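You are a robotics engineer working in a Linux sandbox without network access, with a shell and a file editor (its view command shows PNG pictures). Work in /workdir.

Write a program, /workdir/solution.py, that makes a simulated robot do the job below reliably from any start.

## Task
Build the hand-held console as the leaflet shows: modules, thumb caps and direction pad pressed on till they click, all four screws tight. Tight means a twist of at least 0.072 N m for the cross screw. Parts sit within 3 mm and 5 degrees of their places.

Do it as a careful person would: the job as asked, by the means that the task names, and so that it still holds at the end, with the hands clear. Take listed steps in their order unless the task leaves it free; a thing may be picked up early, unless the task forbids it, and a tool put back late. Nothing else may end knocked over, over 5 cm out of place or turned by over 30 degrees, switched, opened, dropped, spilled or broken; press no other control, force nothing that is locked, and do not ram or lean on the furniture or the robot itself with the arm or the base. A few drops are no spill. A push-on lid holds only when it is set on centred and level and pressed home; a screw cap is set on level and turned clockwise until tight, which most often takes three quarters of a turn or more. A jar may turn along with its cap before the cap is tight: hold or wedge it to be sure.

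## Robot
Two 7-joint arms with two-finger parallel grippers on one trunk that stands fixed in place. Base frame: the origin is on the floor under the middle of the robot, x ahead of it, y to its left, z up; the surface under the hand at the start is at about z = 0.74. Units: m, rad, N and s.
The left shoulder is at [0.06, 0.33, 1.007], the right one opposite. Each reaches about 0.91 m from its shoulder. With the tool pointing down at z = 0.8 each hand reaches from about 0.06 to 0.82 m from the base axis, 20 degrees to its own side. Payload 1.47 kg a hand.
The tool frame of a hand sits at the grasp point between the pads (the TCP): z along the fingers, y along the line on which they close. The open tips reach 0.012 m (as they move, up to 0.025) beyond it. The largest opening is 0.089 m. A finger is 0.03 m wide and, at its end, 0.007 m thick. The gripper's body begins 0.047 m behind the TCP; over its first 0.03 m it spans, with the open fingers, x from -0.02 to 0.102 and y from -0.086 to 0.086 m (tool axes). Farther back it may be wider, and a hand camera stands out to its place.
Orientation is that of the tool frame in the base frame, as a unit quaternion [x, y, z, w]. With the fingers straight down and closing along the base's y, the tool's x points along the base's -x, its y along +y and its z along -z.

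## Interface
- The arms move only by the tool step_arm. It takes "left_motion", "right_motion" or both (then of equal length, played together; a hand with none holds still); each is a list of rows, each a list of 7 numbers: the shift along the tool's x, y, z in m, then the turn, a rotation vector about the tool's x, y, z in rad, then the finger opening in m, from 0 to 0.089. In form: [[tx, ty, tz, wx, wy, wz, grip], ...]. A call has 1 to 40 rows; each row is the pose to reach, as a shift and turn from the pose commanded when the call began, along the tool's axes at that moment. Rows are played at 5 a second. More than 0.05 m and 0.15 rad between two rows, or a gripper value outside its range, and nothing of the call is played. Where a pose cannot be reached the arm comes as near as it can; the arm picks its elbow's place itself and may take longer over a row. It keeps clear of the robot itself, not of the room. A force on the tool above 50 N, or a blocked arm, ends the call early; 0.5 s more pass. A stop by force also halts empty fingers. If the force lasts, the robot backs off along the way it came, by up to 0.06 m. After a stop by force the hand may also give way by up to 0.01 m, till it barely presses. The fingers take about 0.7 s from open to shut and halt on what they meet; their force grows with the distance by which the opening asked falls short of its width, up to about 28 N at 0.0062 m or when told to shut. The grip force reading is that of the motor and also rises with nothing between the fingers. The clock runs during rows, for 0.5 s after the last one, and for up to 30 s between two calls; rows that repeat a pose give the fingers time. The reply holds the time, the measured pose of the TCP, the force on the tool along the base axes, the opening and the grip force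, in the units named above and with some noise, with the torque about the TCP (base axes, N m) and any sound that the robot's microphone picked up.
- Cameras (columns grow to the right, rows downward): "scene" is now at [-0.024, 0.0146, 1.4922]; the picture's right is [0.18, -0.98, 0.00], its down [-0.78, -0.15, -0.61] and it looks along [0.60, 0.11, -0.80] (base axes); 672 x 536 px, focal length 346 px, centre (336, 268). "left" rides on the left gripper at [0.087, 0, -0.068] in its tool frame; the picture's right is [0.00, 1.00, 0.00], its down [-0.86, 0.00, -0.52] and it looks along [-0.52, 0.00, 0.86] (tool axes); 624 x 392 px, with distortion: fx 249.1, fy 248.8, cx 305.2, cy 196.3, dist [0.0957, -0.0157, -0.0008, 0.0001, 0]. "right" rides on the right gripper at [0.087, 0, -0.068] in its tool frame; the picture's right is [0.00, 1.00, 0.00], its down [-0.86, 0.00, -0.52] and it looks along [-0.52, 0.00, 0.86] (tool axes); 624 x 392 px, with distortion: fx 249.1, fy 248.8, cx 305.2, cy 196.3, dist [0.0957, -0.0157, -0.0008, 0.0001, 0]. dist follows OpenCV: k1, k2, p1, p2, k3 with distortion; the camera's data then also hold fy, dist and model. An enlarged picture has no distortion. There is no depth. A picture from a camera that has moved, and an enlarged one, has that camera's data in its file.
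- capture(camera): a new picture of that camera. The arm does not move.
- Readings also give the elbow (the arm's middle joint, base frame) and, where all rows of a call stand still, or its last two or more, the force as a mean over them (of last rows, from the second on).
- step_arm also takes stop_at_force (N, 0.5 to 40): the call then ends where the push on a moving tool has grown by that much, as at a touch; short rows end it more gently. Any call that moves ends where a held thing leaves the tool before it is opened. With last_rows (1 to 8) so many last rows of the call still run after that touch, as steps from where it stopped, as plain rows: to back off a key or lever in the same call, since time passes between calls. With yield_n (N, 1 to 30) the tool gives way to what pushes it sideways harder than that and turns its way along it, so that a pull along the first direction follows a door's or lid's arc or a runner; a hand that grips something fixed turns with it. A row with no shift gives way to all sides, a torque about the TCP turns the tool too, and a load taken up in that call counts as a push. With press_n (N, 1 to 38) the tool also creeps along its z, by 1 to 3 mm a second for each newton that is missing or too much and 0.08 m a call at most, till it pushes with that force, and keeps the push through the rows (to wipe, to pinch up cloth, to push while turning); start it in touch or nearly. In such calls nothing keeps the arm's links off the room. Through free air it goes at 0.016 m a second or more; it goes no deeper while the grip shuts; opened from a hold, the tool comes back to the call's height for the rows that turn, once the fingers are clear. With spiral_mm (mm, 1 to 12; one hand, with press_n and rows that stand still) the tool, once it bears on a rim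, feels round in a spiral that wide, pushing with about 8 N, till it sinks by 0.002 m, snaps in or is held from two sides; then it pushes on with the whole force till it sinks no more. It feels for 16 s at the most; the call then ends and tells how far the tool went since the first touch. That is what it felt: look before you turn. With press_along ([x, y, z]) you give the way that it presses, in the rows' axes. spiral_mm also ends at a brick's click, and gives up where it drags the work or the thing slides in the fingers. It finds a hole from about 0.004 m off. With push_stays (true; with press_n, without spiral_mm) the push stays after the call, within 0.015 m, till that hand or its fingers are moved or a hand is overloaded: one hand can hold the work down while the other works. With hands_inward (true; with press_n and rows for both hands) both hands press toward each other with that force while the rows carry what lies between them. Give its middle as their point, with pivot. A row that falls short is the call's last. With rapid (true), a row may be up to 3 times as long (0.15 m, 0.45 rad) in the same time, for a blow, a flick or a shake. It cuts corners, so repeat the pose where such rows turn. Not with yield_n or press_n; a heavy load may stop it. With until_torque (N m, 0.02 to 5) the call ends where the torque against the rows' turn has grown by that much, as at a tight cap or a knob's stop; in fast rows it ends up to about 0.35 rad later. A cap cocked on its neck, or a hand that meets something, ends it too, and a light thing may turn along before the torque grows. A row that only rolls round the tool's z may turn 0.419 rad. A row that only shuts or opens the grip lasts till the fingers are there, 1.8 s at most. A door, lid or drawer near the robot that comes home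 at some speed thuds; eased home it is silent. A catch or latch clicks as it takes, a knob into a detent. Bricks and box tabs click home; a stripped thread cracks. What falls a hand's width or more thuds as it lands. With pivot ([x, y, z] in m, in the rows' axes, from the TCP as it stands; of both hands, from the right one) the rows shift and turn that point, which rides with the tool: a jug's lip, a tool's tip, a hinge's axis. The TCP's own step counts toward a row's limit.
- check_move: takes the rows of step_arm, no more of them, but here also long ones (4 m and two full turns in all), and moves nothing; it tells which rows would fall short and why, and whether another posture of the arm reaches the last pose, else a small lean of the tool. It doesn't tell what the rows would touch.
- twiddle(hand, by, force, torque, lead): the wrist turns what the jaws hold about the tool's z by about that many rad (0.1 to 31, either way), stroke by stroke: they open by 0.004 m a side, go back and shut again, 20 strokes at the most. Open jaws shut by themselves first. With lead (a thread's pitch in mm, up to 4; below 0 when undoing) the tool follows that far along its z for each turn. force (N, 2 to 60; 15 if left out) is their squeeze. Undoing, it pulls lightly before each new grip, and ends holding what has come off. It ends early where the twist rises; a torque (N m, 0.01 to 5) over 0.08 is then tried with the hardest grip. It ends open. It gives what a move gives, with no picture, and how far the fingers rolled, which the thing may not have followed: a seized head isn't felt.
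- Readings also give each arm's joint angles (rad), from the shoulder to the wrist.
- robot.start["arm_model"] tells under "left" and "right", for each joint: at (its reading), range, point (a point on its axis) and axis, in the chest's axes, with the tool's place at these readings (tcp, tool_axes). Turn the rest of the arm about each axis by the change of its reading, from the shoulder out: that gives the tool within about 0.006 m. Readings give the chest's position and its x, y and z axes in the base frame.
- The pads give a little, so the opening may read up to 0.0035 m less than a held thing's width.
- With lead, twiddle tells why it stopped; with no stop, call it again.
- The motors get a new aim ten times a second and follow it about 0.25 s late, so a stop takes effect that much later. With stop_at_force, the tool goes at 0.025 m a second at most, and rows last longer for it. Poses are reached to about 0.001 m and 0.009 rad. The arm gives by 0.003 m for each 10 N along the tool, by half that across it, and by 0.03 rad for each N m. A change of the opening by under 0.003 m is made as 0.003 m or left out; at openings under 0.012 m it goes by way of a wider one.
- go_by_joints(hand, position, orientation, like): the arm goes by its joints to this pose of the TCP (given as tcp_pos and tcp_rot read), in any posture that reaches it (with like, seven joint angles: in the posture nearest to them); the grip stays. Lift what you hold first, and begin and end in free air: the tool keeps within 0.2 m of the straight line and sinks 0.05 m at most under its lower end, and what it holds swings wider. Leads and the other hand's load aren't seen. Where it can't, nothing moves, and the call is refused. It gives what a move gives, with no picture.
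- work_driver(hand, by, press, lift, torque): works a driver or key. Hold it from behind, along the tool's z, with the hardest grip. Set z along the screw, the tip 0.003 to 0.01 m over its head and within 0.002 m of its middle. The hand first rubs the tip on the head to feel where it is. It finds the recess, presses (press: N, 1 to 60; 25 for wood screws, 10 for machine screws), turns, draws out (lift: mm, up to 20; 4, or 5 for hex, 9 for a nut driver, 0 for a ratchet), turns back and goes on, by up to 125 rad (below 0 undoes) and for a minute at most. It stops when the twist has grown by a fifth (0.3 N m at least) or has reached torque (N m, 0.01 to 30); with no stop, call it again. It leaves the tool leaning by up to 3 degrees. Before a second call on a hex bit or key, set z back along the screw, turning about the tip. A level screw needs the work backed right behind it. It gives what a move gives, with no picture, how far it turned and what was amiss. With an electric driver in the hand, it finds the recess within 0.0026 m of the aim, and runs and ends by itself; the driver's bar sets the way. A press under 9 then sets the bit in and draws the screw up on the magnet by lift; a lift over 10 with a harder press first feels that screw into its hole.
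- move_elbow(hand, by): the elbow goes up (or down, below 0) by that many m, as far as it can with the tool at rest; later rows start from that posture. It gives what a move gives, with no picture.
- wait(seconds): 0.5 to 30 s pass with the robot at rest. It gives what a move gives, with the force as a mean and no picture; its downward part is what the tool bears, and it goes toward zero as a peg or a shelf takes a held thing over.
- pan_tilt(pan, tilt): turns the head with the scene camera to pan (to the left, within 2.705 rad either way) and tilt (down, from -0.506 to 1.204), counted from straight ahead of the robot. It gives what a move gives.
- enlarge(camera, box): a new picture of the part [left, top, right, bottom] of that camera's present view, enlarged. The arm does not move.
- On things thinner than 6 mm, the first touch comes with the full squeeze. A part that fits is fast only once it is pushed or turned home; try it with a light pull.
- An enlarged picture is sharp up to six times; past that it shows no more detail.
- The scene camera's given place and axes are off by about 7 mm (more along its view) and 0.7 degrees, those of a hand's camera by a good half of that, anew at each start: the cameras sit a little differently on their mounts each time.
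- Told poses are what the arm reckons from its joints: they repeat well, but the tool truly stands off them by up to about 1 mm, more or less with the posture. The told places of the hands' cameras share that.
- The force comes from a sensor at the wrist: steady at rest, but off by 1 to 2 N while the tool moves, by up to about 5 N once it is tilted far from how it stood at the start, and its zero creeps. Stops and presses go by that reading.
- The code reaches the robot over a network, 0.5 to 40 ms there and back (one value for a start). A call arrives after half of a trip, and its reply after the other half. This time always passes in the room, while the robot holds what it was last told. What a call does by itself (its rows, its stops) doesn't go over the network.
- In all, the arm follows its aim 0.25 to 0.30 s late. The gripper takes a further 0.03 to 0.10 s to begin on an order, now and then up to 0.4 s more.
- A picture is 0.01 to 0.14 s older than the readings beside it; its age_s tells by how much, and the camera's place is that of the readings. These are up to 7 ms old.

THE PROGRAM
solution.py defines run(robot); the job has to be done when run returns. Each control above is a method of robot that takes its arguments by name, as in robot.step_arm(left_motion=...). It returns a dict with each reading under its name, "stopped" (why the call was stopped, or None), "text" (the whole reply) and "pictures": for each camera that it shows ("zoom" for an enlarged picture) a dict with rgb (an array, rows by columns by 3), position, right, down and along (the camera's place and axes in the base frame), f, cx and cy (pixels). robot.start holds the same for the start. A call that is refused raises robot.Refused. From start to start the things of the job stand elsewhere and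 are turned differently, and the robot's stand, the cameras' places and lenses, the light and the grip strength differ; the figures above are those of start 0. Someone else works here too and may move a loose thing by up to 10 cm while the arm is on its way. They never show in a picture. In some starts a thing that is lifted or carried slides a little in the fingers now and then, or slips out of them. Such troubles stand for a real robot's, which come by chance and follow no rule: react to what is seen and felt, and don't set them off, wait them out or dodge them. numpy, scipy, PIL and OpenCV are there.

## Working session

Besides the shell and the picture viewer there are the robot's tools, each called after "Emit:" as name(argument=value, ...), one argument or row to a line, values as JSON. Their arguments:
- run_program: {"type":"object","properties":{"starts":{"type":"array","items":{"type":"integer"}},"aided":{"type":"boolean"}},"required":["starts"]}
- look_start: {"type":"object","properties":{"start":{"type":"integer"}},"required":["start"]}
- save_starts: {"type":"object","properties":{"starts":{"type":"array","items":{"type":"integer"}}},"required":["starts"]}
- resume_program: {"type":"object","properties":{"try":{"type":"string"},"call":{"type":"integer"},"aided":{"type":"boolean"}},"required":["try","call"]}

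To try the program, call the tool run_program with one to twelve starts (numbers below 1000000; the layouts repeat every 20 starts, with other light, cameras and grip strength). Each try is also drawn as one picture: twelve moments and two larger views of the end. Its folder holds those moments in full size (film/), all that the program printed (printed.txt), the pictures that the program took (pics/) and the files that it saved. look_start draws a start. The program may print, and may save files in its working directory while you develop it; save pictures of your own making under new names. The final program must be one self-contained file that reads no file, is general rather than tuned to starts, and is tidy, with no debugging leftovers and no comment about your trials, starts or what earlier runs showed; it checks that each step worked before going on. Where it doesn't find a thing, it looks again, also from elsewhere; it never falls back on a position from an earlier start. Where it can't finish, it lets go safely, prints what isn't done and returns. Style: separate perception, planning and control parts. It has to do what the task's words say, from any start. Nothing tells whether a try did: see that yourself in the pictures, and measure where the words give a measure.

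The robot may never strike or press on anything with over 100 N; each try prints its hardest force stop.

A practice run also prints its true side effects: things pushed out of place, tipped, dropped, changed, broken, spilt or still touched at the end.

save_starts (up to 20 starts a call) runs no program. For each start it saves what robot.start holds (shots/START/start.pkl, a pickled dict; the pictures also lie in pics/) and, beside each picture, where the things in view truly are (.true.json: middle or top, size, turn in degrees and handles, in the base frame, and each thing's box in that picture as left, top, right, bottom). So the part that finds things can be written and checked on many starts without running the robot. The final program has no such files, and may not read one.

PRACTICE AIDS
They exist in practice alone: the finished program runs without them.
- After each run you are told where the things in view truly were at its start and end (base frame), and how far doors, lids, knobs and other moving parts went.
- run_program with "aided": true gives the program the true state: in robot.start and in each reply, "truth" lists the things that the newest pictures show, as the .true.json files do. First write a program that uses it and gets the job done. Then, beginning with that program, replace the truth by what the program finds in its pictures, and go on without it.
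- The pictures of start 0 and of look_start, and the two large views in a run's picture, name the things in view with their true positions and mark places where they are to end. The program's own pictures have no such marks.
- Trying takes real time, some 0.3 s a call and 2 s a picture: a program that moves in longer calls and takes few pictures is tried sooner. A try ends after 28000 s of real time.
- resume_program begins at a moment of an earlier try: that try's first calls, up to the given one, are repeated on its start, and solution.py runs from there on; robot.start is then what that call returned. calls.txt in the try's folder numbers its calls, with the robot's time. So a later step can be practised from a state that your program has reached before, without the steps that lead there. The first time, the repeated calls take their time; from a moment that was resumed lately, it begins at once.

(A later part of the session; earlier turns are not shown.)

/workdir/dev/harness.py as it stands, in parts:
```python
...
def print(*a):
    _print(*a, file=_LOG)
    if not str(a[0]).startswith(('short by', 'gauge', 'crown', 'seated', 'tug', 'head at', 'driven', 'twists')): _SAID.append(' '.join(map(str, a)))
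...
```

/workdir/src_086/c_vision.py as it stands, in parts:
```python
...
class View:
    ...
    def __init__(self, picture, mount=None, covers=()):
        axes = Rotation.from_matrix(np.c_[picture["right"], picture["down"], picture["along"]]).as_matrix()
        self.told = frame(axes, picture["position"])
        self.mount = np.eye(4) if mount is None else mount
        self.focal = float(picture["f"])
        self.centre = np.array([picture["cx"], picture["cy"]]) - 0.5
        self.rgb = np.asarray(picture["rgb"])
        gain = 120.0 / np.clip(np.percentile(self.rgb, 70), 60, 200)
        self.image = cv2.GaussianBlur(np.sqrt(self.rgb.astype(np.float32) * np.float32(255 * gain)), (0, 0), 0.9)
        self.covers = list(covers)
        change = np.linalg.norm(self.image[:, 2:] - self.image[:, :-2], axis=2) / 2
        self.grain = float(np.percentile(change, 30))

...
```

Emit:
run_program(
  starts=[165,170,171,172,173,174,175,176,177,178,179,180],
)

```text
start 165: the program ran to its end; ended at 2409 s after 1741 calls; force stops 0; side effects: none; picture: runs/086_start165/film.png
truly, at the start (base frame, m): beige back shell middle [0.629, -0.032, 0.76], turned -85.0 degrees; silver flat battery middle [0.606, -0.23, 0.745], turned 57.0 degrees; green main board middle [0.419, -0.088, 0.765], turned 94.0 degrees; black screen middle [0.751, 0.196, 0.757], turned -82.0 degrees; teal front shell middle [0.516, 0.317, 0.754], turned -94.0 degrees; round speaker middle [0.641, -0.318, 0.744], turned 170.0 degrees; round speaker middle [0.477, -0.231, 0.744], turned 91.0 degrees; blue processor module middle [0.445, -0.424, 0.747], turned -34.0 degrees; red amplifier module middle [0.45, -0.058, 0.747], turned 138.0 degrees; black thumb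 cap middle [0.47, -0.351, 0.748], turned -136.0 degrees; black thumb cap middle [0.531, -0.223, 0.748], turned -131.0 degrees; orange direction pad middle [0.53, -0.287, 0.747], turned 39.0 degrees; cross screw middle [0.751, -0.172, 0.744], turned -15.0 degrees; cross screw middle [0.807, -0.102, 0.744], turned 65.0 degrees; cross screw middle [0.394, -0.247, 0.744], turned -55.0 degrees; cross screw middle [0.526, -0.373, 0.744], turned 96.0 degrees
truly, at the end (base frame, m): beige back shell middle [0.563, 0.024, 0.76], turned -67.0 degrees; silver flat battery middle [0.57, 0.028, 0.748], turned -67.0 degrees; green main board middle [0.566, 0.026, 0.769], turned -67.0 degrees; black screen middle [0.566, 0.026, 0.774], turned -67.0 degrees; teal front shell middle [0.563, 0.024, 0.769], turned -67.0 degrees; round speaker middle [0.511, 0.065, 0.747], turned -167.0 degrees; round speaker middle [0.558, -0.041, 0.747], turned 114.0 degrees; blue processor module middle [0.556, 0.048, 0.763], turned -67.0 degrees; red amplifier module middle [0.579, -0.005, 0.763], turned -67.0 degrees; black thumb cap middle [0.618, -0.046, 0.785], turned -113.0 degrees; black thumb cap middle [0.549, 0.112, 0.785], turned -92.0 degrees; orange direction pad middle [0.517, 0.098, 0.782], turned 24.0 degrees; cross screw middle [0.648, -0.059, 0.781], turned 46.0 degrees; cross screw middle [0.565, -0.095, 0.781], turned 53.0 degrees
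setback: the processor module is no longer where it was
setback: the screwdriver does not reach the screw
setback: the screwdriver does not reach the screw
The console is built.

start 170: the program ran to its end; ended at 2137 s after 1439 calls; force stops 0; side effects: none; picture: runs/086_start170/film.png
truly, at the start (base frame, m): beige back shell middle [0.564, 0.065, 0.76], turned -90.0 degrees; silver flat battery middle [0.431, -0.026, 0.745], turned 174.0 degrees; green main board middle [0.416, 0.12, 0.756], turned -76.0 degrees; black screen middle [0.685, 0.266, 0.757], turned -67.0 degrees; teal front shell middle [0.696, 0.426, 0.754], turned 13.0 degrees; round speaker middle [0.445, -0.104, 0.744], turned 93.0 degrees; round speaker middle [0.377, -0.228, 0.744], turned -121.0 degrees; blue processor module middle [0.535, -0.247, 0.747], turned 151.0 degrees; red amplifier module middle [0.527, -0.407, 0.747], turned -136.0 degrees; black thumb cap middle [0.401, -0.333, 0.748], turned -8.0 degrees; black thumb cap middle [0.444, -0.368, 0.748], turned -108.0 degrees; orange direction pad middle [0.515, -0.128, 0.747], turned -39.0 degrees; cross screw middle [0.651, 0.007, 0.744], turned -11.0 degrees; cross screw middle [0.353, -0.126, 0.744], turned -72.0 degrees; cross screw middle [0.635, -0.22, 0.744], turned -107.0 degrees; cross screw middle [0.591, -0.112, 0.744], turned -23.0 degrees
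truly, at the end (base frame, m): beige back shell middle [0.56, 0.071, 0.76], turned -90.0 degrees; silver flat battery middle [0.567, 0.07, 0.748], turned -90.0 degrees; green main board middle [0.563, 0.07, 0.769], turned -90.0 degrees; black screen middle [0.563, 0.07, 0.774], turned -90.0 degrees; teal front shell middle [0.56, 0.07, 0.769], turned -90.0 degrees; round speaker middle [0.529, 0.012, 0.747], turned 35.0 degrees; blue processor module middle [0.563, 0.095, 0.763], turned -89.0 degrees; black thumb cap middle [0.583, -0.015, 0.785], turned 22.0 degrees; black thumb cap middle [0.582, 0.157, 0.785], turned -28.0 degrees; orange direction pad middle [0.547, 0.156, 0.782], turned 0.0 degrees; cross screw middle [0.604, 0.182, 0.781], turned -87.0 degrees; cross screw middle [0.513, 0.181, 0.781], turned -60.0 degrees; cross screw middle [0.515, -0.04, 0.781], turned 79.0 degrees; cross screw middle [0.606, -0.04, 0.781], turned 52.0 degrees; processor chip middle [0.524, 0.665, 0.749], turned -90.0 degrees; black memory chip middle [0.524, 0.58, 0.745], turned 0.0 degrees
setback: the screw is not driven home
The console is built.

start 171: the program ran to its end; ended at 2305 s after 1538 calls; force stops 0; side effects: none; picture: runs/086_start171/film.png
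truly, at the start (base frame, m): beige back shell middle [0.581, 0.092, 0.76], turned -87.0 degrees; silver flat battery middle [0.44, -0.088, 0.745], turned -115.0 degrees; green main board middle [0.699, 0.065, 0.77], turned -90.0 degrees; black screen middle [0.716, 0.298, 0.757], turned -100.0 degrees; teal front shell middle [0.539, 0.328, 0.754], turned -174.0 degrees; round speaker middle [0.417, 0.104, 0.744], turned 39.0 degrees; round speaker middle [0.379, -0.318, 0.744], turned -157.0 degrees; blue processor module middle [0.584, -0.125, 0.747], turned -87.0 degrees; red amplifier module middle [0.651, -0.255, 0.747], turned 57.0 degrees; black thumb cap middle [0.47, -0.256, 0.748], turned -45.0 degrees; black thumb cap middle [0.527, -0.184, 0.748], turned 108.0 degrees; orange direction pad middle [0.516, -0.124, 0.747], turned -44.0 degrees; cross screw middle [0.575, -0.241, 0.744], turned -78.0 degrees; cross screw middle [0.739, -0.059, 0.744], turned 111.0 degrees; cross screw middle [0.543, -0.059, 0.744], turned -167.0 degrees; cross screw middle [0.425, -0.251, 0.744], turned 127.0 degrees
truly, at the end (base frame, m): beige back shell middle [0.304, -0.02, 0.76], turned -91.0 degrees; silver flat battery middle [0.312, -0.021, 0.748], turned -91.0 degrees; green main board middle [0.308, -0.021, 0.769], turned -90.0 degrees; black screen middle [0.307, -0.021, 0.774], turned 90.0 degrees; teal front shell middle [0.304, -0.021, 0.769], turned -91.0 degrees; blue processor module middle [0.308, 0.003, 0.763], turned -90.0 degrees; black thumb cap middle [0.327, 0.065, 0.785], turned 7.0 degrees; black thumb cap middle [0.326, -0.107, 0.785], turned 122.0 degrees; orange direction pad middle [0.292, 0.065, 0.782], turned 0.0 degrees; cross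 screw middle [0.351, 0.09, 0.781], turned 126.0 degrees; cross screw middle [0.348, -0.132, 0.781], turned 145.0 degrees; processor chip middle [0.524, 0.665, 0.749], turned -90.0 degrees; black memory chip middle [0.524, 0.58, 0.745], turned 0.0 degrees; panel trestle middle [0.514, -0.837, 0.755], turned -90.0 degrees
setback: the battery is no longer where it was
setback: the screw is not driven home
setback: the screw is not driven home
setback: the screw is not driven home
setback: the screw is not driven home
setback: the screw is not driven home
setback: the screw is not driven home
The console is built.

start 172: the program ran to its end; ended at 1874 s after 1280 calls; force stops 0; side effects: none; picture: runs/086_start172/film.png
truly, at the start (base frame, m): beige back shell middle [0.571, 0.073, 0.76], turned -82.0 degrees; silver flat battery middle [0.514, -0.232, 0.745], turned 73.0 degrees; green main board middle [0.714, 0.068, 0.77], turned 91.0 degrees; black screen middle [0.69, 0.293, 0.757], turned -59.0 degrees; teal front shell middle [0.541, 0.357, 0.754], turned -81.0 degrees; round speaker middle [0.35, -0.155, 0.744], turned -148.0 degrees; round speaker middle [0.784, -0.256, 0.744], turned -60.0 degrees; blue processor module middle [0.361, 0.006, 0.747], turned -95.0 degrees; red amplifier module middle [0.616, -0.264, 0.747], turned -103.0 degrees; black thumb cap middle [0.465, 0.166, 0.748], turned -72.0 degrees; black thumb cap middle [0.603, -0.129, 0.748], turned -71.0 degrees; orange direction pad middle [0.381, -0.245, 0.747], turned 142.0 degrees; cross screw middle [0.439, -0.368, 0.744], turned -100.0 degrees; cross screw middle [0.551, -0.117, 0.744], turned -85.0 degrees; cross screw middle [0.473, -0.04,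 0.744], turned -140.0 degrees; cross screw middle [0.432, -0.037, 0.744], turned 152.0 degrees
truly, at the end (base frame, m): beige back shell middle [0.352, 0.195, 0.76], turned -114.0 degrees; silver flat battery middle [0.359, 0.192, 0.748], turned -114.0 degrees; green main board middle [0.355, 0.193, 0.769], turned -114.0 degrees; black screen middle [0.355, 0.193, 0.774], turned 66.0 degrees; teal front shell middle [0.352, 0.195, 0.769], turned -114.0 degrees; round speaker middle [0.3, 0.154, 0.747], turned 157.0 degrees; round speaker middle [0.348, 0.26, 0.747], turned 35.0 degrees; blue processor module middle [0.365, 0.215, 0.763], turned -114.0 degrees; red amplifier module middle [0.342, 0.163, 0.763], turned -114.0 degrees; black thumb cap middle [0.408, 0.263, 0.785], turned -51.0 degrees; black thumb cap middle [0.337, 0.106, 0.785], turned -50.0 degrees; orange direction pad middle [0.376, 0.278, 0.782], turned 156.0 degrees; cross screw middle [0.265, 0.113, 0.781], turned 67.0 degrees; cross screw middle [0.356, 0.314, 0.781], turned -164.0 degrees; cross screw middle [0.439, 0.277, 0.781], turned 54.0 degrees; cross screw middle [0.348, 0.075, 0.781], turned 108.0 degrees
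setback: the screw is not driven home
The console is built.

start 173: the program ran to its end; ended at 1992 s after 1349 calls; force stops 0; side effects: none; picture: runs/086_start173/film.png
truly, at the start (base frame, m): beige back shell middle [0.614, 0.165, 0.76], turned -90.0 degrees; silver flat battery middle [0.536, -0.179, 0.745], turned -34.0 degrees; green main board middle [0.75, 0.169, 0.77], turned 79.0 degrees; black screen middle [0.707, 0.435, 0.757], turned -91.0 degrees; teal front shell middle [0.5, 0.457, 0.754], turned -108.0 degrees; round speaker middle [0.484, 0.128, 0.744], turned -74.0 degrees; round speaker middle [0.48, 0.075, 0.744], turned -75.0 degrees; blue processor module middle [0.535, -0.038, 0.747], turned 59.0 degrees; red amplifier module middle [0.449, -0.102, 0.747], turned 110.0 degrees; black thumb cap middle [0.644, -0.022, 0.748], turned 33.0 degrees; black thumb cap middle [0.601, -0.117, 0.748], turned 19.0 degrees; orange direction pad middle [0.441, -0.218, 0.747], turned -169.0 degrees; cross screw middle [0.424, 0.106, 0.744], turned 108.0 degrees; cross screw middle [0.71, -0.194, 0.744], turned -3.0 degrees; cross screw middle [0.594, -0.242, 0.744], turned 24.0 degrees; cross screw middle [0.554, -0.104, 0.744], turned -143.0 degrees
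truly, at the end (base frame, m): beige back shell middle [0.334, -0.06, 0.76], turned -90.0 degrees; green main board middle [0.337, -0.059, 0.769], turned -90.0 degrees; black screen middle [0.338, -0.059, 0.774], turned 90.0 degrees; teal front shell middle [0.334, -0.06, 0.769], turned -90.0 degrees; round speaker middle [0.303, -0.118, 0.747], turned -44.0 degrees; round speaker middle [0.303, -0.001, 0.747], turned -46.0 degrees; black thumb cap middle [0.356, -0.145, 0.785], turned -1.0 degrees; black thumb cap middle [0.356, 0.027, 0.785], turned 19.0 degrees; orange direction pad middle [0.321, 0.027, 0.782], turned -90.0 degrees; cross screw middle [0.288, 0.051, 0.781], turned 156.0 degrees; panel trestle middle [0.564, -0.737, 0.755], turned -90.0 degrees
setback: the screw is not driven home
setback: the thumb cap is no longer where it was
The console is built.

start 174: the program ran to its end; ended at 1752 s after 1243 calls; force stops 0; side effects: none; picture: runs/086_start174/film.png
truly, at the start (base frame, m): beige back shell middle [0.564, 0.065, 0.76], turned -90.0 degrees; silver flat battery middle [0.33, -0.285, 0.745], turned 75.0 degrees; green main board middle [0.703, 0.05, 0.77], turned -84.0 degrees; black screen middle [0.725, 0.267, 0.757], turned -91.0 degrees; teal front shell middle [0.402, 0.365, 0.754], turned 15.0 degrees; round speaker middle [0.454, -0.007, 0.744], turned 115.0 degrees; round speaker middle [0.552, -0.1, 0.744], turned 144.0 degrees; blue processor module middle [0.529, -0.168, 0.747], turned 7.0 degrees; red amplifier module middle [0.523, -0.295, 0.747], turned 67.0 degrees; black thumb cap middle [0.343, -0.135, 0.748], turned -112.0 degrees; black thumb cap middle [0.645, -0.362, 0.748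], turned -81.0 degrees; orange direction pad middle [0.564, -0.225, 0.747], turned 166.0 degrees; cross screw middle [0.477, -0.301, 0.744], turned -145.0 degrees; cross screw middle [0.671, 0.206, 0.744], turned 73.0 degrees; cross screw middle [0.65, -0.291, 0.744], turned 177.0 degrees; cross screw middle [0.634, -0.218, 0.744], turned 127.0 degrees
truly, at the end (base frame, m): beige back shell middle [0.334, 0.036, 0.76], turned -90.0 degrees; green main board middle [0.337, 0.035, 0.769], turned -90.0 degrees; black screen middle [0.337, 0.035, 0.774], turned -90.0 degrees; teal front shell middle [0.333, 0.036, 0.769], turned -90.0 degrees; round speaker middle [0.303, -0.022, 0.747], turned 83.0 degrees; round speaker middle [0.302, 0.094, 0.747], turned 113.0 degrees; blue processor module middle [0.337, 0.06, 0.764], turned -90.0 degrees; red amplifier module middle [0.337, 0.003, 0.763], turned -90.0 degrees; black thumb cap middle [0.356, 0.121, 0.785], turned -83.0 degrees; black thumb cap middle [0.357, -0.051, 0.785], turned -36.0 degrees; orange direction pad middle [0.321, 0.121, 0.782], turned -90.0 degrees; cross screw middle [0.288, -0.075, 0.781], turned 134.0 degrees; cross screw middle [0.379, -0.075, 0.781], turned 99.0 degrees; cross screw middle [0.379, 0.146, 0.781], turned 97.0 degrees; processor chip middle [0.524, 0.665, 0.749], turned -90.0 degrees; black memory chip middle [0.524, 0.58, 0.745], turned 0.0 degrees
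setback: the processor module is no longer where it was
The console is built.

start 175: the program ran to its end; ended at 1815 s after 1279 calls; force stops 0; side effects: none; picture: runs/086_start175/film.png
truly, at the start (base frame, m): beige back shell middle [0.475, 0.231, 0.76], turned 178.0 degrees; silver flat battery middle [0.371, 0.11, 0.745], turned 81.0 degrees; green main board middle [0.699, 0.104, 0.768], turned -105.0 degrees; black screen middle [0.713, 0.302, 0.757], turned -98.0 degrees; teal front shell middle [0.423, 0.401, 0.754], turned -174.0 degrees; round speaker middle [0.533, -0.19, 0.744], turned -77.0 degrees; round speaker middle [0.555, -0.299, 0.744], turned -127.0 degrees; blue processor module middle [0.483, 0.042, 0.747], turned -164.0 degrees; red amplifier module middle [0.591, -0.135, 0.747], turned -66.0 degrees; black thumb cap middle [0.531, -0.028, 0.748], turned -175.0 degrees; black thumb cap middle [0.476, -0.245, 0.748], turned 46.0 degrees; orange direction pad middle [0.644, -0.231, 0.747], turned -19.0 degrees; cross screw middle [0.523, -0.088, 0.744], turned -89.0 degrees; cross screw middle [0.561, 0.032, 0.744], turned 47.0 degrees; cross screw middle [0.386, -0.306, 0.744], turned -83.0 degrees; cross screw middle [0.348, -0.27, 0.744], turned -88.0 degrees
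truly, at the end (base frame, m): beige back shell middle [0.382, -0.078, 0.76], turned 128.0 degrees; silver flat battery middle [0.376, -0.083, 0.748], turned 128.0 degrees; green main board middle [0.379, -0.081, 0.769], turned 128.0 degrees; black screen middle [0.379, -0.081, 0.774], turned 128.0 degrees; teal front shell middle [0.382, -0.078, 0.769], turned 128.0 degrees; round speaker middle [0.371, -0.013, 0.747], turned -11.0 degrees; round speaker middle [0.443, -0.105, 0.747], turned -88.0 degrees; blue processor module middle [0.394, -0.1, 0.764], turned 128.0 degrees; red amplifier module middle [0.358, -0.055, 0.763], turned 128.0 degrees; black thumb cap middle [0.417, -0.16, 0.785], turned 178.0 degrees; black thumb cap middle [0.311, -0.025, 0.785], turned 100.0 degrees; orange direction pad middle [0.444, -0.139, 0.782], turned 37.0 degrees; cross screw middle [0.415, -0.193, 0.781], turned 57.0 degrees; cross screw middle [0.486, -0.137, 0.781], turned -180.0 degrees; cross screw middle [0.278, -0.019, 0.781], turned -156.0 degrees; processor chip middle [0.524, 0.715, 0.749], turned -90.0 degrees
setback: the screw is no longer where it was
The console is built.

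start 176: the program ran to its end; ended at 2496 s after 1853 calls; force stops 0; side effects: none; picture: runs/086_start176/film.png
truly, at the start (base frame, m): beige back shell middle [0.628, -0.042, 0.76], turned -93.0 degrees; silver flat battery middle [0.432, -0.038, 0.745], turned 98.0 degrees; green main board middle [0.753, -0.006, 0.77], turned -87.0 degrees; black screen middle [0.744, 0.199, 0.757], turned -100.0 degrees; teal front shell middle [0.568, 0.262, 0.754], turned -134.0 degrees; round speaker middle [0.567, -0.204, 0.744], turned 133.0 degrees; round speaker middle [0.637, -0.358, 0.744], turned 18.0 degrees; blue processor module middle [0.545, -0.372, 0.747], turned 79.0 degrees; red amplifier module middle [0.379, -0.359, 0.747], turned 84.0 degrees; black thumb cap middle [0.47, -0.345, 0.748], turned -98.0 degrees; black thumb cap middle [0.422, -0.102, 0.748], turned 131.0 degrees; orange direction pad middle [0.514, -0.086, 0.747], turned -51.0 degrees; cross screw middle [0.631, -0.203, 0.744], turned -170.0 degrees; cross screw middle [0.542, -0.01, 0.744], turned -120.0 degrees; cross screw middle [0.562, -0.282, 0.744], turned 21.0 degrees; cross screw middle [0.766, -0.432, 0.744], turned -170.0 degrees
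truly, at the end (base frame, m): beige back shell middle [0.358, 0.127, 0.76], turned -83.0 degrees; silver flat battery middle [0.366, 0.127, 0.748], turned -83.0 degrees; green main board middle [0.362, 0.127, 0.769], turned -83.0 degrees; black screen middle [0.362, 0.127, 0.774], turned -83.0 degrees; teal front shell middle [0.358, 0.127, 0.769], turned -83.0 degrees; round speaker middle [0.334, 0.066, 0.747], turned 139.0 degrees; round speaker middle [0.32, 0.181, 0.747], turned 18.0 degrees; blue processor module middle [0.359, 0.15, 0.763], turned -83.0 degrees; red amplifier module middle [0.365, 0.094, 0.763], turned -84.0 degrees; black thumb cap middle [0.39, 0.043, 0.785], turned -47.0 degrees; black thumb cap middle [0.371, 0.214, 0.785], turned 138.0 degrees; orange direction pad middle [0.336, 0.21, 0.782], turned 7.0 degrees; cross screw middle [0.325, 0.011, 0.781], turned 85.0 degrees; cross screw middle [0.416, 0.022, 0.781], turned 121.0 degrees; cross screw middle [0.3, 0.231, 0.781], turned -169.0 degrees; cross screw middle [0.39, 0.242, 0.781], turned 54.0 degrees
setback: the speaker is no longer where it was
setback: the screw does not sit in the fingers as it should
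setback: the screw is not driven home
setback: the screw is not driven home
setback: the screw is not driven home
setback: the screw is not driven home
The console is built.

start 177: the program ran to its end; ended at 1874 s after 1288 calls; force stops 0; side effects: none; picture: runs/086_start177/film.png
truly, at the start (base frame, m): beige back shell middle [0.576, 0.028, 0.76], turned -88.0 degrees; silver flat battery middle [0.683, 0.043, 0.745], turned 179.0 degrees; green main board middle [0.753, -0.008, 0.77], turned 83.0 degrees; black screen middle [0.718, 0.22, 0.757], turned -88.0 degrees; teal front shell middle [0.59, 0.326, 0.754], turned -96.0 degrees; round speaker middle [0.637, -0.134, 0.744], turned 33.0 degrees; round speaker middle [0.441, -0.159, 0.744], turned -63.0 degrees; blue processor module middle [0.636, -0.331, 0.747], turned -13.0 degrees; red amplifier module middle [0.412, -0.292, 0.747], turned 70.0 degrees; black thumb cap middle [0.657, -0.199, 0.748], turned -20.0 degrees; black thumb cap middle [0.703, -0.306, 0.748], turned -118.0 degrees; orange direction pad middle [0.575, -0.278, 0.747], turned -170.0 degrees; cross screw middle [0.511, -0.189, 0.744], turned -27.0 degrees; cross screw middle [0.572, -0.236, 0.744], turned 119.0 degrees; cross screw middle [0.482, -0.28, 0.744], turned -167.0 degrees; cross screw middle [0.447, -0.109, 0.744], turned 155.0 degrees
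truly, at the end (base frame, m): beige back shell middle [0.367, 0.057, 0.76], turned -87.0 degrees; silver flat battery middle [0.375, 0.057, 0.748], turned -87.0 degrees; green main board middle [0.371, 0.057, 0.769], turned -87.0 degrees; black screen middle [0.371, 0.057, 0.774], turned -87.0 degrees; teal front shell middle [0.366, 0.057, 0.769], turned -87.0 degrees; round speaker middle [0.333, 0.113, 0.747], turned 7.0 degrees; round speaker middle [0.339, -0.003, 0.747], turned -89.0 degrees; blue processor module middle [0.37, 0.081, 0.763], turned -87.0 degrees; red amplifier module middle [0.373, 0.024, 0.764], turned -87.0 degrees; black thumb cap middle [0.385, 0.144, 0.785], turned 13.0 degrees; black thumb cap middle [0.395, -0.028, 0.785], turned -70.0 degrees; orange direction pad middle [0.35, 0.142, 0.782], turned -86.0 degrees; cross screw middle [0.418, -0.051, 0.781], turned 98.0 degrees; cross screw middle [0.406, 0.17, 0.781], turned 99.0 degrees; cross screw middle [0.327, -0.056, 0.781], turned 113.0 degrees; cross screw middle [0.315, 0.165, 0.781], turned 155.0 degrees
The console is built.

start 178: the program ran to its end; ended at 1945 s after 1401 calls; force stops 0; side effects: none; picture: runs/086_start178/film.png
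truly, at the start (base frame, m): beige back shell middle [0.678, 0.112, 0.76], turned -90.0 degrees; silver flat battery middle [0.549, 0.217, 0.745], turned 98.0 degrees; green main board middle [0.809, 0.086, 0.771], turned 84.0 degrees; black screen middle [0.743, 0.317, 0.757], turned -95.0 degrees; teal front shell middle [0.511, 0.415, 0.754], turned 74.0 degrees; round speaker middle [0.602, -0.07, 0.744], turned 71.0 degrees; round speaker middle [0.513, 0.073, 0.744], turned -116.0 degrees; blue processor module middle [0.642, -0.225, 0.747], turned -67.0 degrees; red amplifier module middle [0.511, -0.372, 0.747], turned 172.0 degrees; black thumb cap middle [0.747, -0.183, 0.748], turned -94.0 degrees; black thumb cap middle [0.669, -0.324, 0.748], turned 164.0 degrees; orange direction pad middle [0.543, 0.008, 0.747], turned -177.0 degrees; cross screw middle [0.589, 0.156, 0.744], turned 152.0 degrees; cross screw middle [0.684, -0.163, 0.744], turned -89.0 degrees; cross screw middle [0.62, -0.137, 0.744], turned -156.0 degrees; cross screw middle [0.64, -0.063, 0.744], turned 162.0 degrees
truly, at the end (base frame, m): beige back shell middle [0.402, -0.093, 0.76], turned -89.0 degrees; silver flat battery middle [0.411, -0.093, 0.748], turned -89.0 degrees; green main board middle [0.406, -0.094, 0.769], turned -90.0 degrees; black screen middle [0.406, -0.094, 0.774], turned 90.0 degrees; teal front shell middle [0.402, -0.093, 0.769], turned -89.0 degrees; round speaker middle [0.372, -0.152, 0.747], turned 100.0 degrees; round speaker middle [0.371, -0.035, 0.747], turned -87.0 degrees; blue processor module middle [0.406, -0.07, 0.763], turned -89.0 degrees; black thumb cap middle [0.426, -0.179, 0.785], turned -80.0 degrees; black thumb cap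 middle [0.424, -0.007, 0.785], turned -165.0 degrees; orange direction pad middle [0.389, -0.008, 0.782], turned -180.0 degrees; cross screw middle [0.447, 0.018, 0.781], turned 172.0 degrees; cross screw middle [0.356, 0.017, 0.781], turned -159.0 degrees; cross screw middle [0.358, -0.204, 0.781], turned 91.0 degrees; cross screw middle [0.449, -0.203, 0.781], turned 69.0 degrees
setback: the screw is not driven home
setback: the screw is not driven home
setback: the screw is not driven home
The console is built.

start 179: the program ran to its end; ended at 1922 s after 1414 calls; force stops 0; side effects: none; picture: runs/086_start179/film.png
truly, at the start (base frame, m): beige back shell middle [0.56, 0.169, 0.76], turned -24.0 degrees; silver flat battery middle [0.673, -0.207, 0.745], turned -129.0 degrees; green main board middle [0.749, 0.176, 0.77], turned -93.0 degrees; black screen middle [0.742, 0.361, 0.757], turned -85.0 degrees; teal front shell middle [0.544, 0.416, 0.754], turned 59.0 degrees; round speaker middle [0.555, -0.053, 0.744], turned -139.0 degrees; round speaker middle [0.645, -0.074, 0.744], turned 114.0 degrees; blue processor module middle [0.493, 0.026, 0.747], turned 51.0 degrees; red amplifier module middle [0.604, -0.149, 0.747], turned 171.0 degrees; black thumb cap middle [0.555, -0.003, 0.748], turned 67.0 degrees; black thumb cap middle [0.684, -0.14, 0.748], turned -49.0 degrees; orange direction pad middle [0.68, -0.293, 0.747], turned -98.0 degrees; cross screw middle [0.51, -0.104, 0.744], turned 78.0 degrees; cross screw middle [0.443, -0.153, 0.744], turned -163.0 degrees; cross screw middle [0.664, 0.049, 0.744], turned 62.0 degrees; cross screw middle [0.65, -0.014, 0.744], turned 33.0 degrees
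truly, at the end (base frame, m): beige back shell middle [0.354, 0.005, 0.76], turned -89.0 degrees; silver flat battery middle [0.363, 0.004, 0.748], turned -89.0 degrees; green main board middle [0.358, 0.005, 0.769], turned -89.0 degrees; black screen middle [0.358, 0.005, 0.774], turned -89.0 degrees; teal front shell middle [0.354, 0.004, 0.769], turned -89.0 degrees; round speaker middle [0.322, 0.062, 0.747], turned -166.0 degrees; round speaker middle [0.325, -0.054, 0.747], turned 84.0 degrees; blue processor module middle [0.357, 0.029, 0.763], turned -89.0 degrees; red amplifier module middle [0.359, -0.028, 0.763], turned -89.0 degrees; black thumb cap middle [0.379, -0.081, 0.785], turned 68.0 degrees; black thumb cap middle [0.375, 0.091, 0.785], turned -48.0 degrees; orange direction pad middle [0.34, 0.09, 0.782], turned 2.0 degrees; cross screw middle [0.398, 0.116, 0.781], turned 92.0 degrees; cross screw middle [0.402, -0.105, 0.781], turned 173.0 degrees; cross screw middle [0.311, -0.107, 0.781], turned 129.0 degrees; cross screw middle [0.306, 0.114, 0.781], turned 153.0 degrees
setback: the speaker slipped out of the fingers
setback: the screw is not driven home
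setback: the screw is not driven home
setback: the screw is not driven home
setback: the screw is not driven home
setback: the screw is not driven home
The console is built.

start 180: the program ran to its end; ended at 2662 s after 1980 calls; force stops 0; side effects: none; picture: runs/086_start180/film.png
truly, at the start (base frame, m): beige back shell middle [0.573, 0.107, 0.76], turned -92.0 degrees; silver flat battery middle [0.385, -0.046, 0.745], turned 127.0 degrees; green main board middle [0.687, 0.122, 0.77], turned -90.0 degrees; black screen middle [0.632, 0.345, 0.757], turned -59.0 degrees; teal front shell middle [0.445, 0.411, 0.754], turned -63.0 degrees; round speaker middle [0.665, -0.201, 0.744], turned 134.0 degrees; round speaker middle [0.461, -0.31, 0.744], turned 36.0 degrees; blue processor module middle [0.424, 0.12, 0.747], turned -41.0 degrees; red amplifier module middle [0.542, -0.322, 0.747], turned -96.0 degrees; black thumb cap middle [0.591, -0.218, 0.748], turned -160.0 degrees; black thumb cap middle [0.413, -0.238, 0.748], turned -40.0 degrees; orange direction pad middle [0.518, -0.083, 0.747], turned 12.0 degrees; cross screw middle [0.656, -0.18, 0.744], turned 110.0 degrees; cross screw middle [0.765, -0.036, 0.744], turned -73.0 degrees; cross screw middle [0.606, -0.064, 0.744], turned 72.0 degrees; beech block middle [0.632, 0.345, 0.747], turned -59.0 degrees
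truly, at the end (base frame, m): beige back shell middle [0.566, 0.107, 0.76], turned -92.0 degrees; silver flat battery middle [0.574, 0.106, 0.748], turned -92.0 degrees; green main board middle [0.57, 0.107, 0.769], turned -92.0 degrees; black screen middle [0.57, 0.107, 0.774], turned -92.0 degrees; teal front shell middle [0.566, 0.107, 0.769], turned -92.0 degrees; round speaker middle [0.538, 0.166, 0.747], turned -168.0 degrees; round speaker middle [0.533, 0.049, 0.747], turned 34.0 degrees; blue processor module middle [0.571, 0.131, 0.763], turned -92.0 degrees; black thumb cap middle [0.586, 0.02, 0.785], turned -138.0 degrees; orange direction pad middle [0.557, 0.193, 0.782], turned -92.0 degrees; cross screw middle [0.616, 0.216, 0.781], turned -38.0 degrees; cross screw middle [0.524, 0.219, 0.781], turned -41.0 degrees; cross screw middle [0.608, -0.005, 0.781], turned 29.0 degrees; processor chip middle [0.524, 0.715, 0.749], turned -90.0 degrees; black memory chip middle [0.524, 0.63, 0.745], turned 0.0 degrees; panel trestle middle [0.514, -0.787, 0.755], turned -90.0 degrees
setback: the fingers met something beside the amplifier module
setback: the screen slipped out of the fingers
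setback: the screw slipped out of the fingers
setback: the fingers did not close on the screw
setback: the fingers did not close on the screw
setback: the screw slipped out of the fingers
setback: the screw does not go into its place
setback: the screw is not driven home
setback: the direction pad slipped out of the fingers
setback: the thumb cap slipped out of the fingers
The console is built.
```

```bash
cd /workdir && cmp solution.py dev/final_086.py && echo same; ls runs/086_start180 runs/086_start180/film; cat sm; cat ev; grep -n "def drive" -A45 src/f_control.py
```

```text
same
runs/086_start180:
calls.txt
film
film.png
pics
printed.txt
solution.py

runs/086_start180/film:
00_0s.png
01_67s.png
02_146s.png
03_285s.png
04_541s.png
05_711s.png
06_981s.png
07_1338s.png
08_1698s.png
09_1998s.png
10_2299s.png
11_2662s.png
#!/bin/bash
# sm RUN : one-line-per-task summary
grep -n "TASK\|CHECK\|setback\|short by\|^seated\|^tug\|^gauge\|^crown\|^head at\|^driven\|REFUSED\|Error" $(ls -d runs/$1*)/log.txt | cut -c1-85 | sed 's/  */ /g; s/^[0-9]*:short by/sb/; s/^[0-9]*:CHECKPOINT [0-9]* call/ck/; s/^[0-9]*:seated [a-z ]*\[ *\([-0-9.]*\) *\([-0-9.]*\) *\([-0-9.]*\).*\]/seat \1 \2 \3/; s/fit the //; s/^[0-9]*:tug \(.....\).*/tug \1/; s/^[0-9]*:gauge \(.....\).*/g \1/; s/:TASK/:T/; s/^[0-9]*:head at/head/; s/^[0-9]*:driven/driven/; s/tighten a screw/tighten/; s/setback: /!/' | tr '\n' ';' | sed 's/;\([0-9]*:T \)/\n\1/g' | tail -${2:-30}; echo
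#!/bin/bash
# ev RUN [n]: events of drop tests
grep -n "TASK\|setback\|DROP\|recognise_tumbled\|^> to_\|Error\|^> find_fallen\|^> find_on\|best_turn\|^> look_over\|CHECKP" $(ls -d runs/$1*)/log.txt | sed 's/  */ /g; s/recognise_tumbled/RT/; s/ moved.*//; s/\[\([0-9]*\),[^]]*\]/[\1..]/' | cut -c1-${3:-150} | tail -${2:-60}
309:    def drive(self, tip, seated):
310-        """Turns the screw under the screwdriver's tip, stroke by stroke. Tells whether it has become tight.
311-
312-        The press is light until the tip is near the height `seated`. It gives up where the screw stops sinking.
313-        """
314-        sense = np.sign(self.arm.forward(self.joints)[2][6] @ self.pose[:3, 2])
315-        self.roll(tip, -STROKE / 2 - sense * self.joints[6], rapid=True)
316-        idle, heights = self.moment, []
317-        for _ in range(MOST_STROKES):
318-            force = RUNNING_FORCE if heights and heights[-1] > 2.5 * MM else DRIVING_FORCE
319-            self.roll(tip, STROKE, press_n=force, until_torque=SNUG_TORQUE)
320-            if self.stopped:
321-                return "torque" in self.stopped and self.bears_twist(tip, idle)
322-            heights.append(apply(self.pose, tip)[2] - seated)
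323-            stalled = len(heights) > 3 and heights[-1] > heights[-4] - 0.5 * MM
324-            if stalled or not -3 * MM < heights[-1] < min(heights) + 1.2 * MM:
325-                break
326-            self.roll(tip, -STROKE, back=4.5 * MM + 0.6 * MM * force, rapid=True)
327-        return False
328-
329-    def bears_twist(self, tip, idle):
330-        """Turns the pressed screwdriver on by little steps, giving way to what pushes its tip aside.
331-
332-        Tells whether the screw holds against the proof torque, given the moment that the wrist read in free air.
333-        """
334-        relief, twists = np.zeros(3), [0.0]
335-        for _ in range(16):
336-            self.play([np.r_[relief, 0, 0, 0.04]] * 4, press_n=DRIVING_FORCE + 1, pivot=tip.tolist())
337-            twists.append((idle - self.moment) @ self.pose[:3, :3] @ unit(tip))
338-            if np.mean(twists[-2:]) > PROOF_TORQUE:
339-                return True
340-            relief = np.cross(UP, self.moment - idle) @ self.pose[:3, :3] * [4 * MM, 4 * MM, 0]
341-        return False
342-
343-    def withdraw(self):
344-        """Draws straight back from what the fingers have let go of, and rises."""
345-        self.back_off(0.012, 3 * MM)
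346-        self.rise()
347-
348-    def let_go(self, opening):
349-        self.load = None
350-        self.set_fingers(opening)
351-
352-
353-class Load:
354-    """A part between the fingers: its pose in the tool frame, the opening that it gives, and how it was taken."""
```

View /workdir/runs/086_start180/film.png

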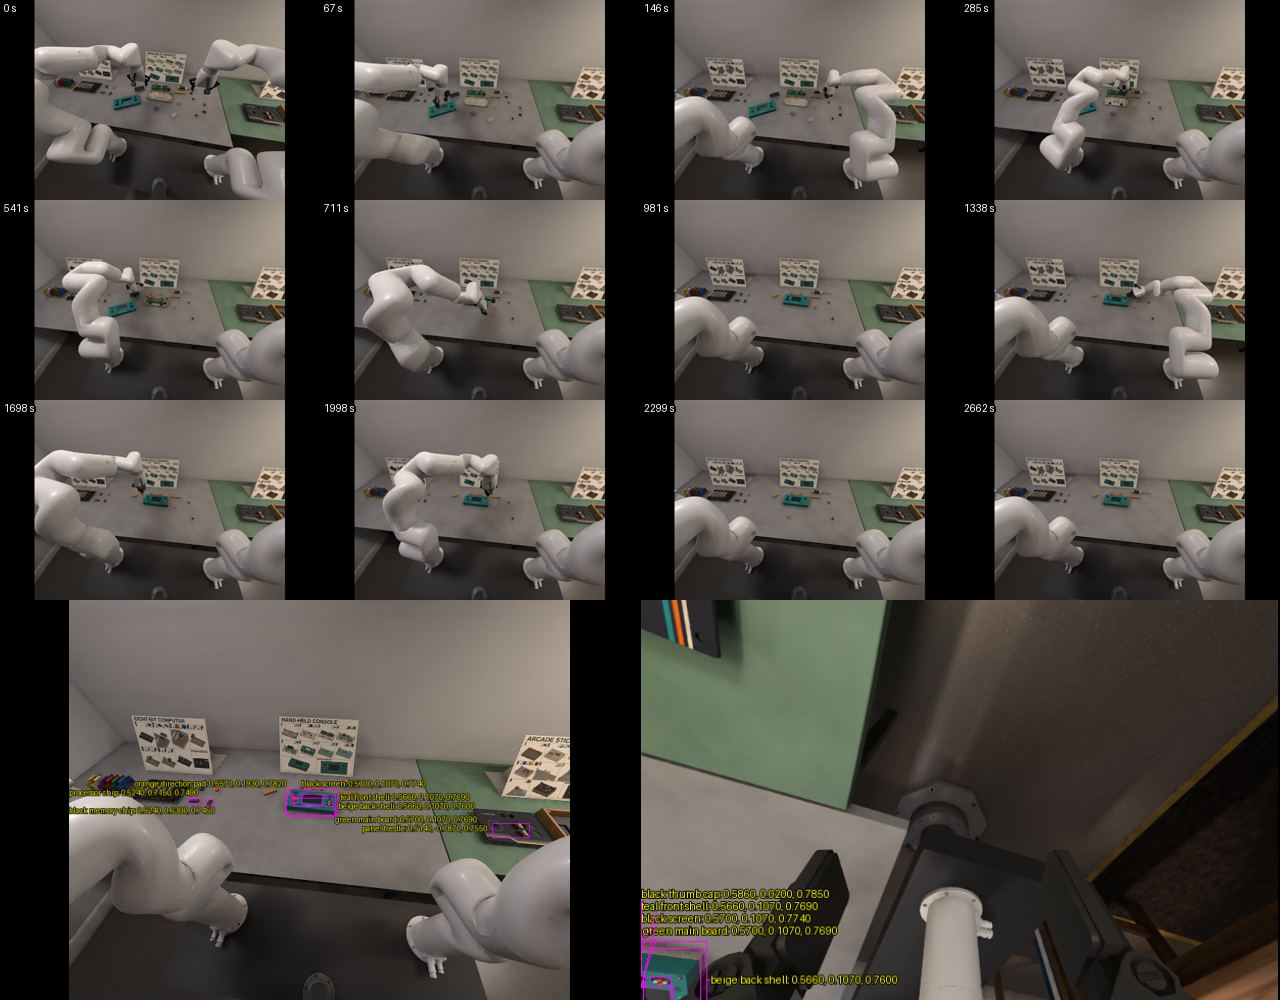

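```bash
cd /workdir && cat > /tmp/endpics.py <<'EOF'
import glob,os,cv2,numpy as np,sys
run=sys.argv[1]; starts=list(map(int,sys.argv[2:]))
tiles=[]
for s in starts:
    d=f'runs/{run}_start{s}'
    z=sorted(glob.glob(d+'/pics/*_zoom.png'),key=lambda p:int(os.path.basename(p).split('_')[0]))
    last=sorted(glob.glob(d+'/film/*.png'))[-1]
    row=[]
    for p in (z[-1],):
        im=cv2.imread(p); im=(255*(im/255)**.7).astype(np.uint8); im=cv2.resize(im,(400,260)); cv2.putText(im,f'{s} {os.path.basename(p)}',(4,16),0,.5,(0,255,255),1); row.append(im)
    tiles+=row
while len(tiles)%4: tiles.append(np.zeros_like(tiles[0]))
cv2.imwrite('pics/end.png',np.vstack([np.hstack(tiles[k:k+4]) for k in range(0,len(tiles),4)]))
EOF
python3 /tmp/endpics.py 086 165 170 171 172 173 174 175 176 177 178 179 180; head -3 runs/086_start171/calls.txt; grep -n "PROOF_TORQUE\|SNUG_TORQUE\|MOST_STROKES\|^STROKE" src/f_control.py | head; grep -n "until_torque\|press_n" runs/086_start171/calls.txt | head -5 | cut -c1-300
```

```text
1 3.3 s go_by_joints
2 4.7 s go_by_joints
3 6.6 s go_by_joints
5:STROKE, MOST_STROKES = 1.5 * np.pi, 12
7:SNUG_TORQUE, PROOF_TORQUE = 0.06, 0.12
317:        for _ in range(MOST_STROKES):
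319:            self.roll(tip, STROKE, press_n=force, until_torque=SNUG_TORQUE)
338:            if np.mean(twists[-2:]) > PROOF_TORQUE:
```

View /workdir/pics/end.png

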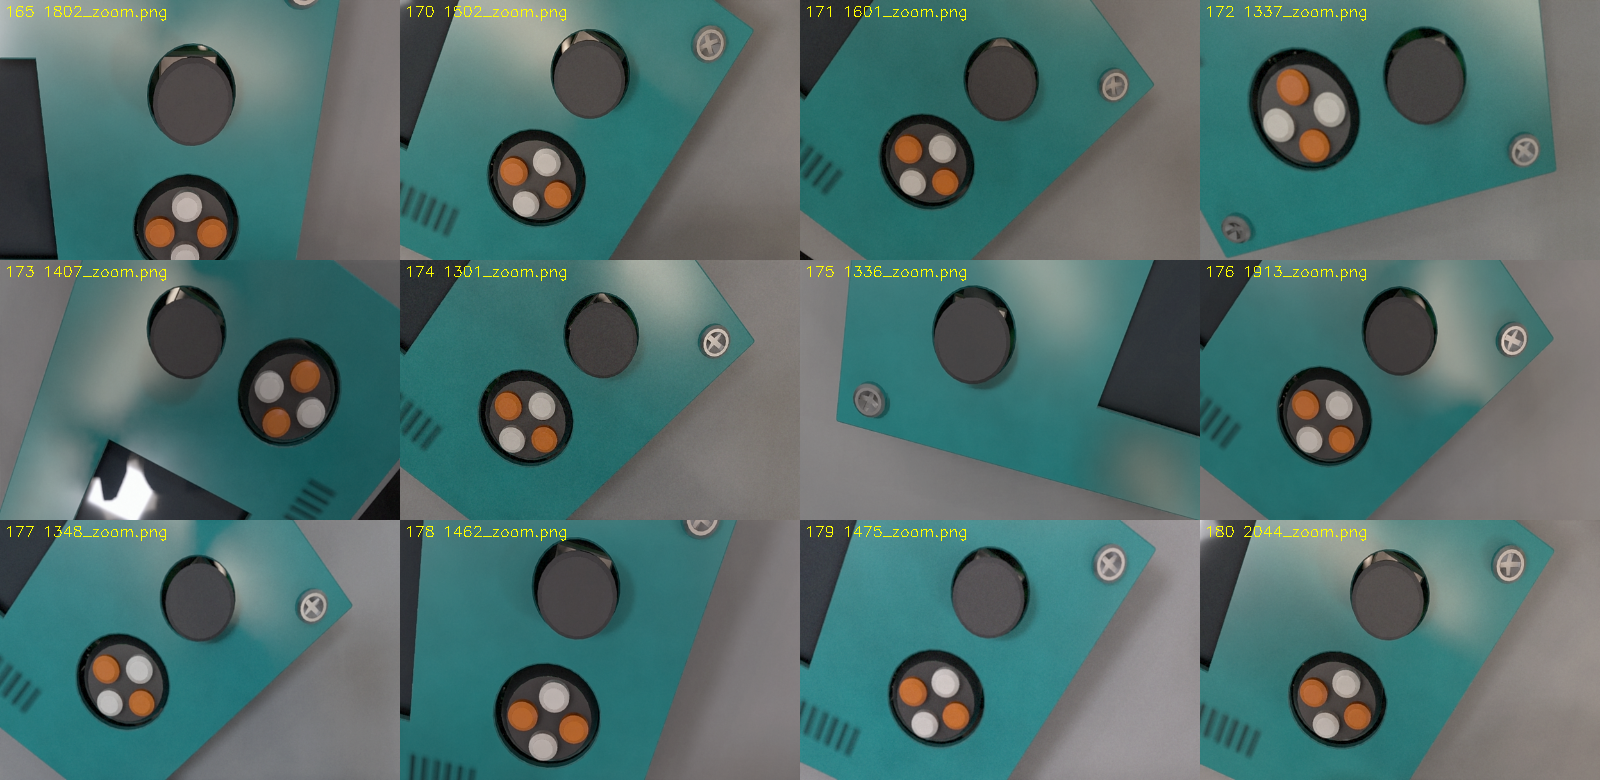

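```bash
cd /workdir && cat > /tmp/near.py <<'EOF'
import glob,os,cv2,json,numpy as np
def pics(s):
    d=f'runs/086_start{s}/pics'
    return sorted(glob.glob(d+'/*_zoom.png'),key=lambda p:int(os.path.basename(p).split('_')[0]))
print(open(pics(180)[-1][:-3]+'json').read()[:600])
C={165:(.563,.024,-67),170:(.56,.07,-90),171:(.304,-.021,-91),172:(.352,.195,-114),173:(.334,-.06,-90),174:(.333,.036,-90),175:(.382,-.078,128),176:(.358,.127,-83),177:(.366,.057,-87),178:(.402,-.093,-89),179:(.354,.004,-89),180:(.566,.107,-92)}
spots=[(-110.65,-45.65,43),(110.65,45.65,43),(110.65,-45.65,43),(-110.65,45.65,43),(-86,23,50),(-86,-12,49)]
rows=[]
for s,(x,y,a) in C.items():
    a=np.radians(a); R=np.array([[np.cos(a),-np.sin(a),0],[np.sin(a),np.cos(a),0],[0,0,1]])
    P=pics(s); row=[]
    for k,sp in enumerate(spots):
        p=np.array([x,y,.74])+R@np.array(sp)/1e3; tile=np.zeros((130,130,3),np.uint8)
        for f in P[::-1]:
            j=json.load(open(f[:-3]+'json')); j=j.get('camera',j) if isinstance(j.get('camera'),dict) else j
            pos=np.array(j['position'])
            if pos[2]>1.1: continue
            d=p-pos; z=d@j['along']
            if z<.02: continue
            u=j['cx']+j['f']*(d@j['right'])/z; v=j['cy']+j['f']*(d@j['down'])/z; r=j['f']*(.010 if k<4 else .02)/z
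            im=cv2.imread(f) if 0<u<2*j['cx']+400 and 0<v<2*j['cy']+400 or True and abs(u)<3000 and abs(v)<3000 and u>0 and v>0 else None
            if im is None or not(r*.6<u<im.shape[1]-r*.6 and r*.6<v<im.shape[0]-r*.6): continue
            tile=cv2.resize(cv2.getRectSubPix(im,(int(2*r),int(2*r)),(u,v)),(130,130)); tile=(255*(tile/255)**.7).astype(np.uint8)
            cv2.putText(tile,f'{s} #{os.path.basename(f).split("_")[0]}',(2,12),0,.4,(0,255,255),1); break
        row.append(tile)
    rows.append(np.hstack(row))
cv2.imwrite('pics/end2.png',np.hstack([np.vstack(rows[:6]),np.full((780,12,3),255,np.uint8),np.vstack(rows[6:])]))
EOF
timeout 250 python3 /tmp/near.py
```

```text
{"position": [0.6034, 0.0289, 0.9137], "right": [0.4621, -0.8867, 0.0098], "down": [-0.7576, -0.389, 0.524], "along": [-0.4609, -0.2496, -0.8516], "f": 678.8, "cx": 320.6, "cy": 408.8, "age_s": 0.1}
```

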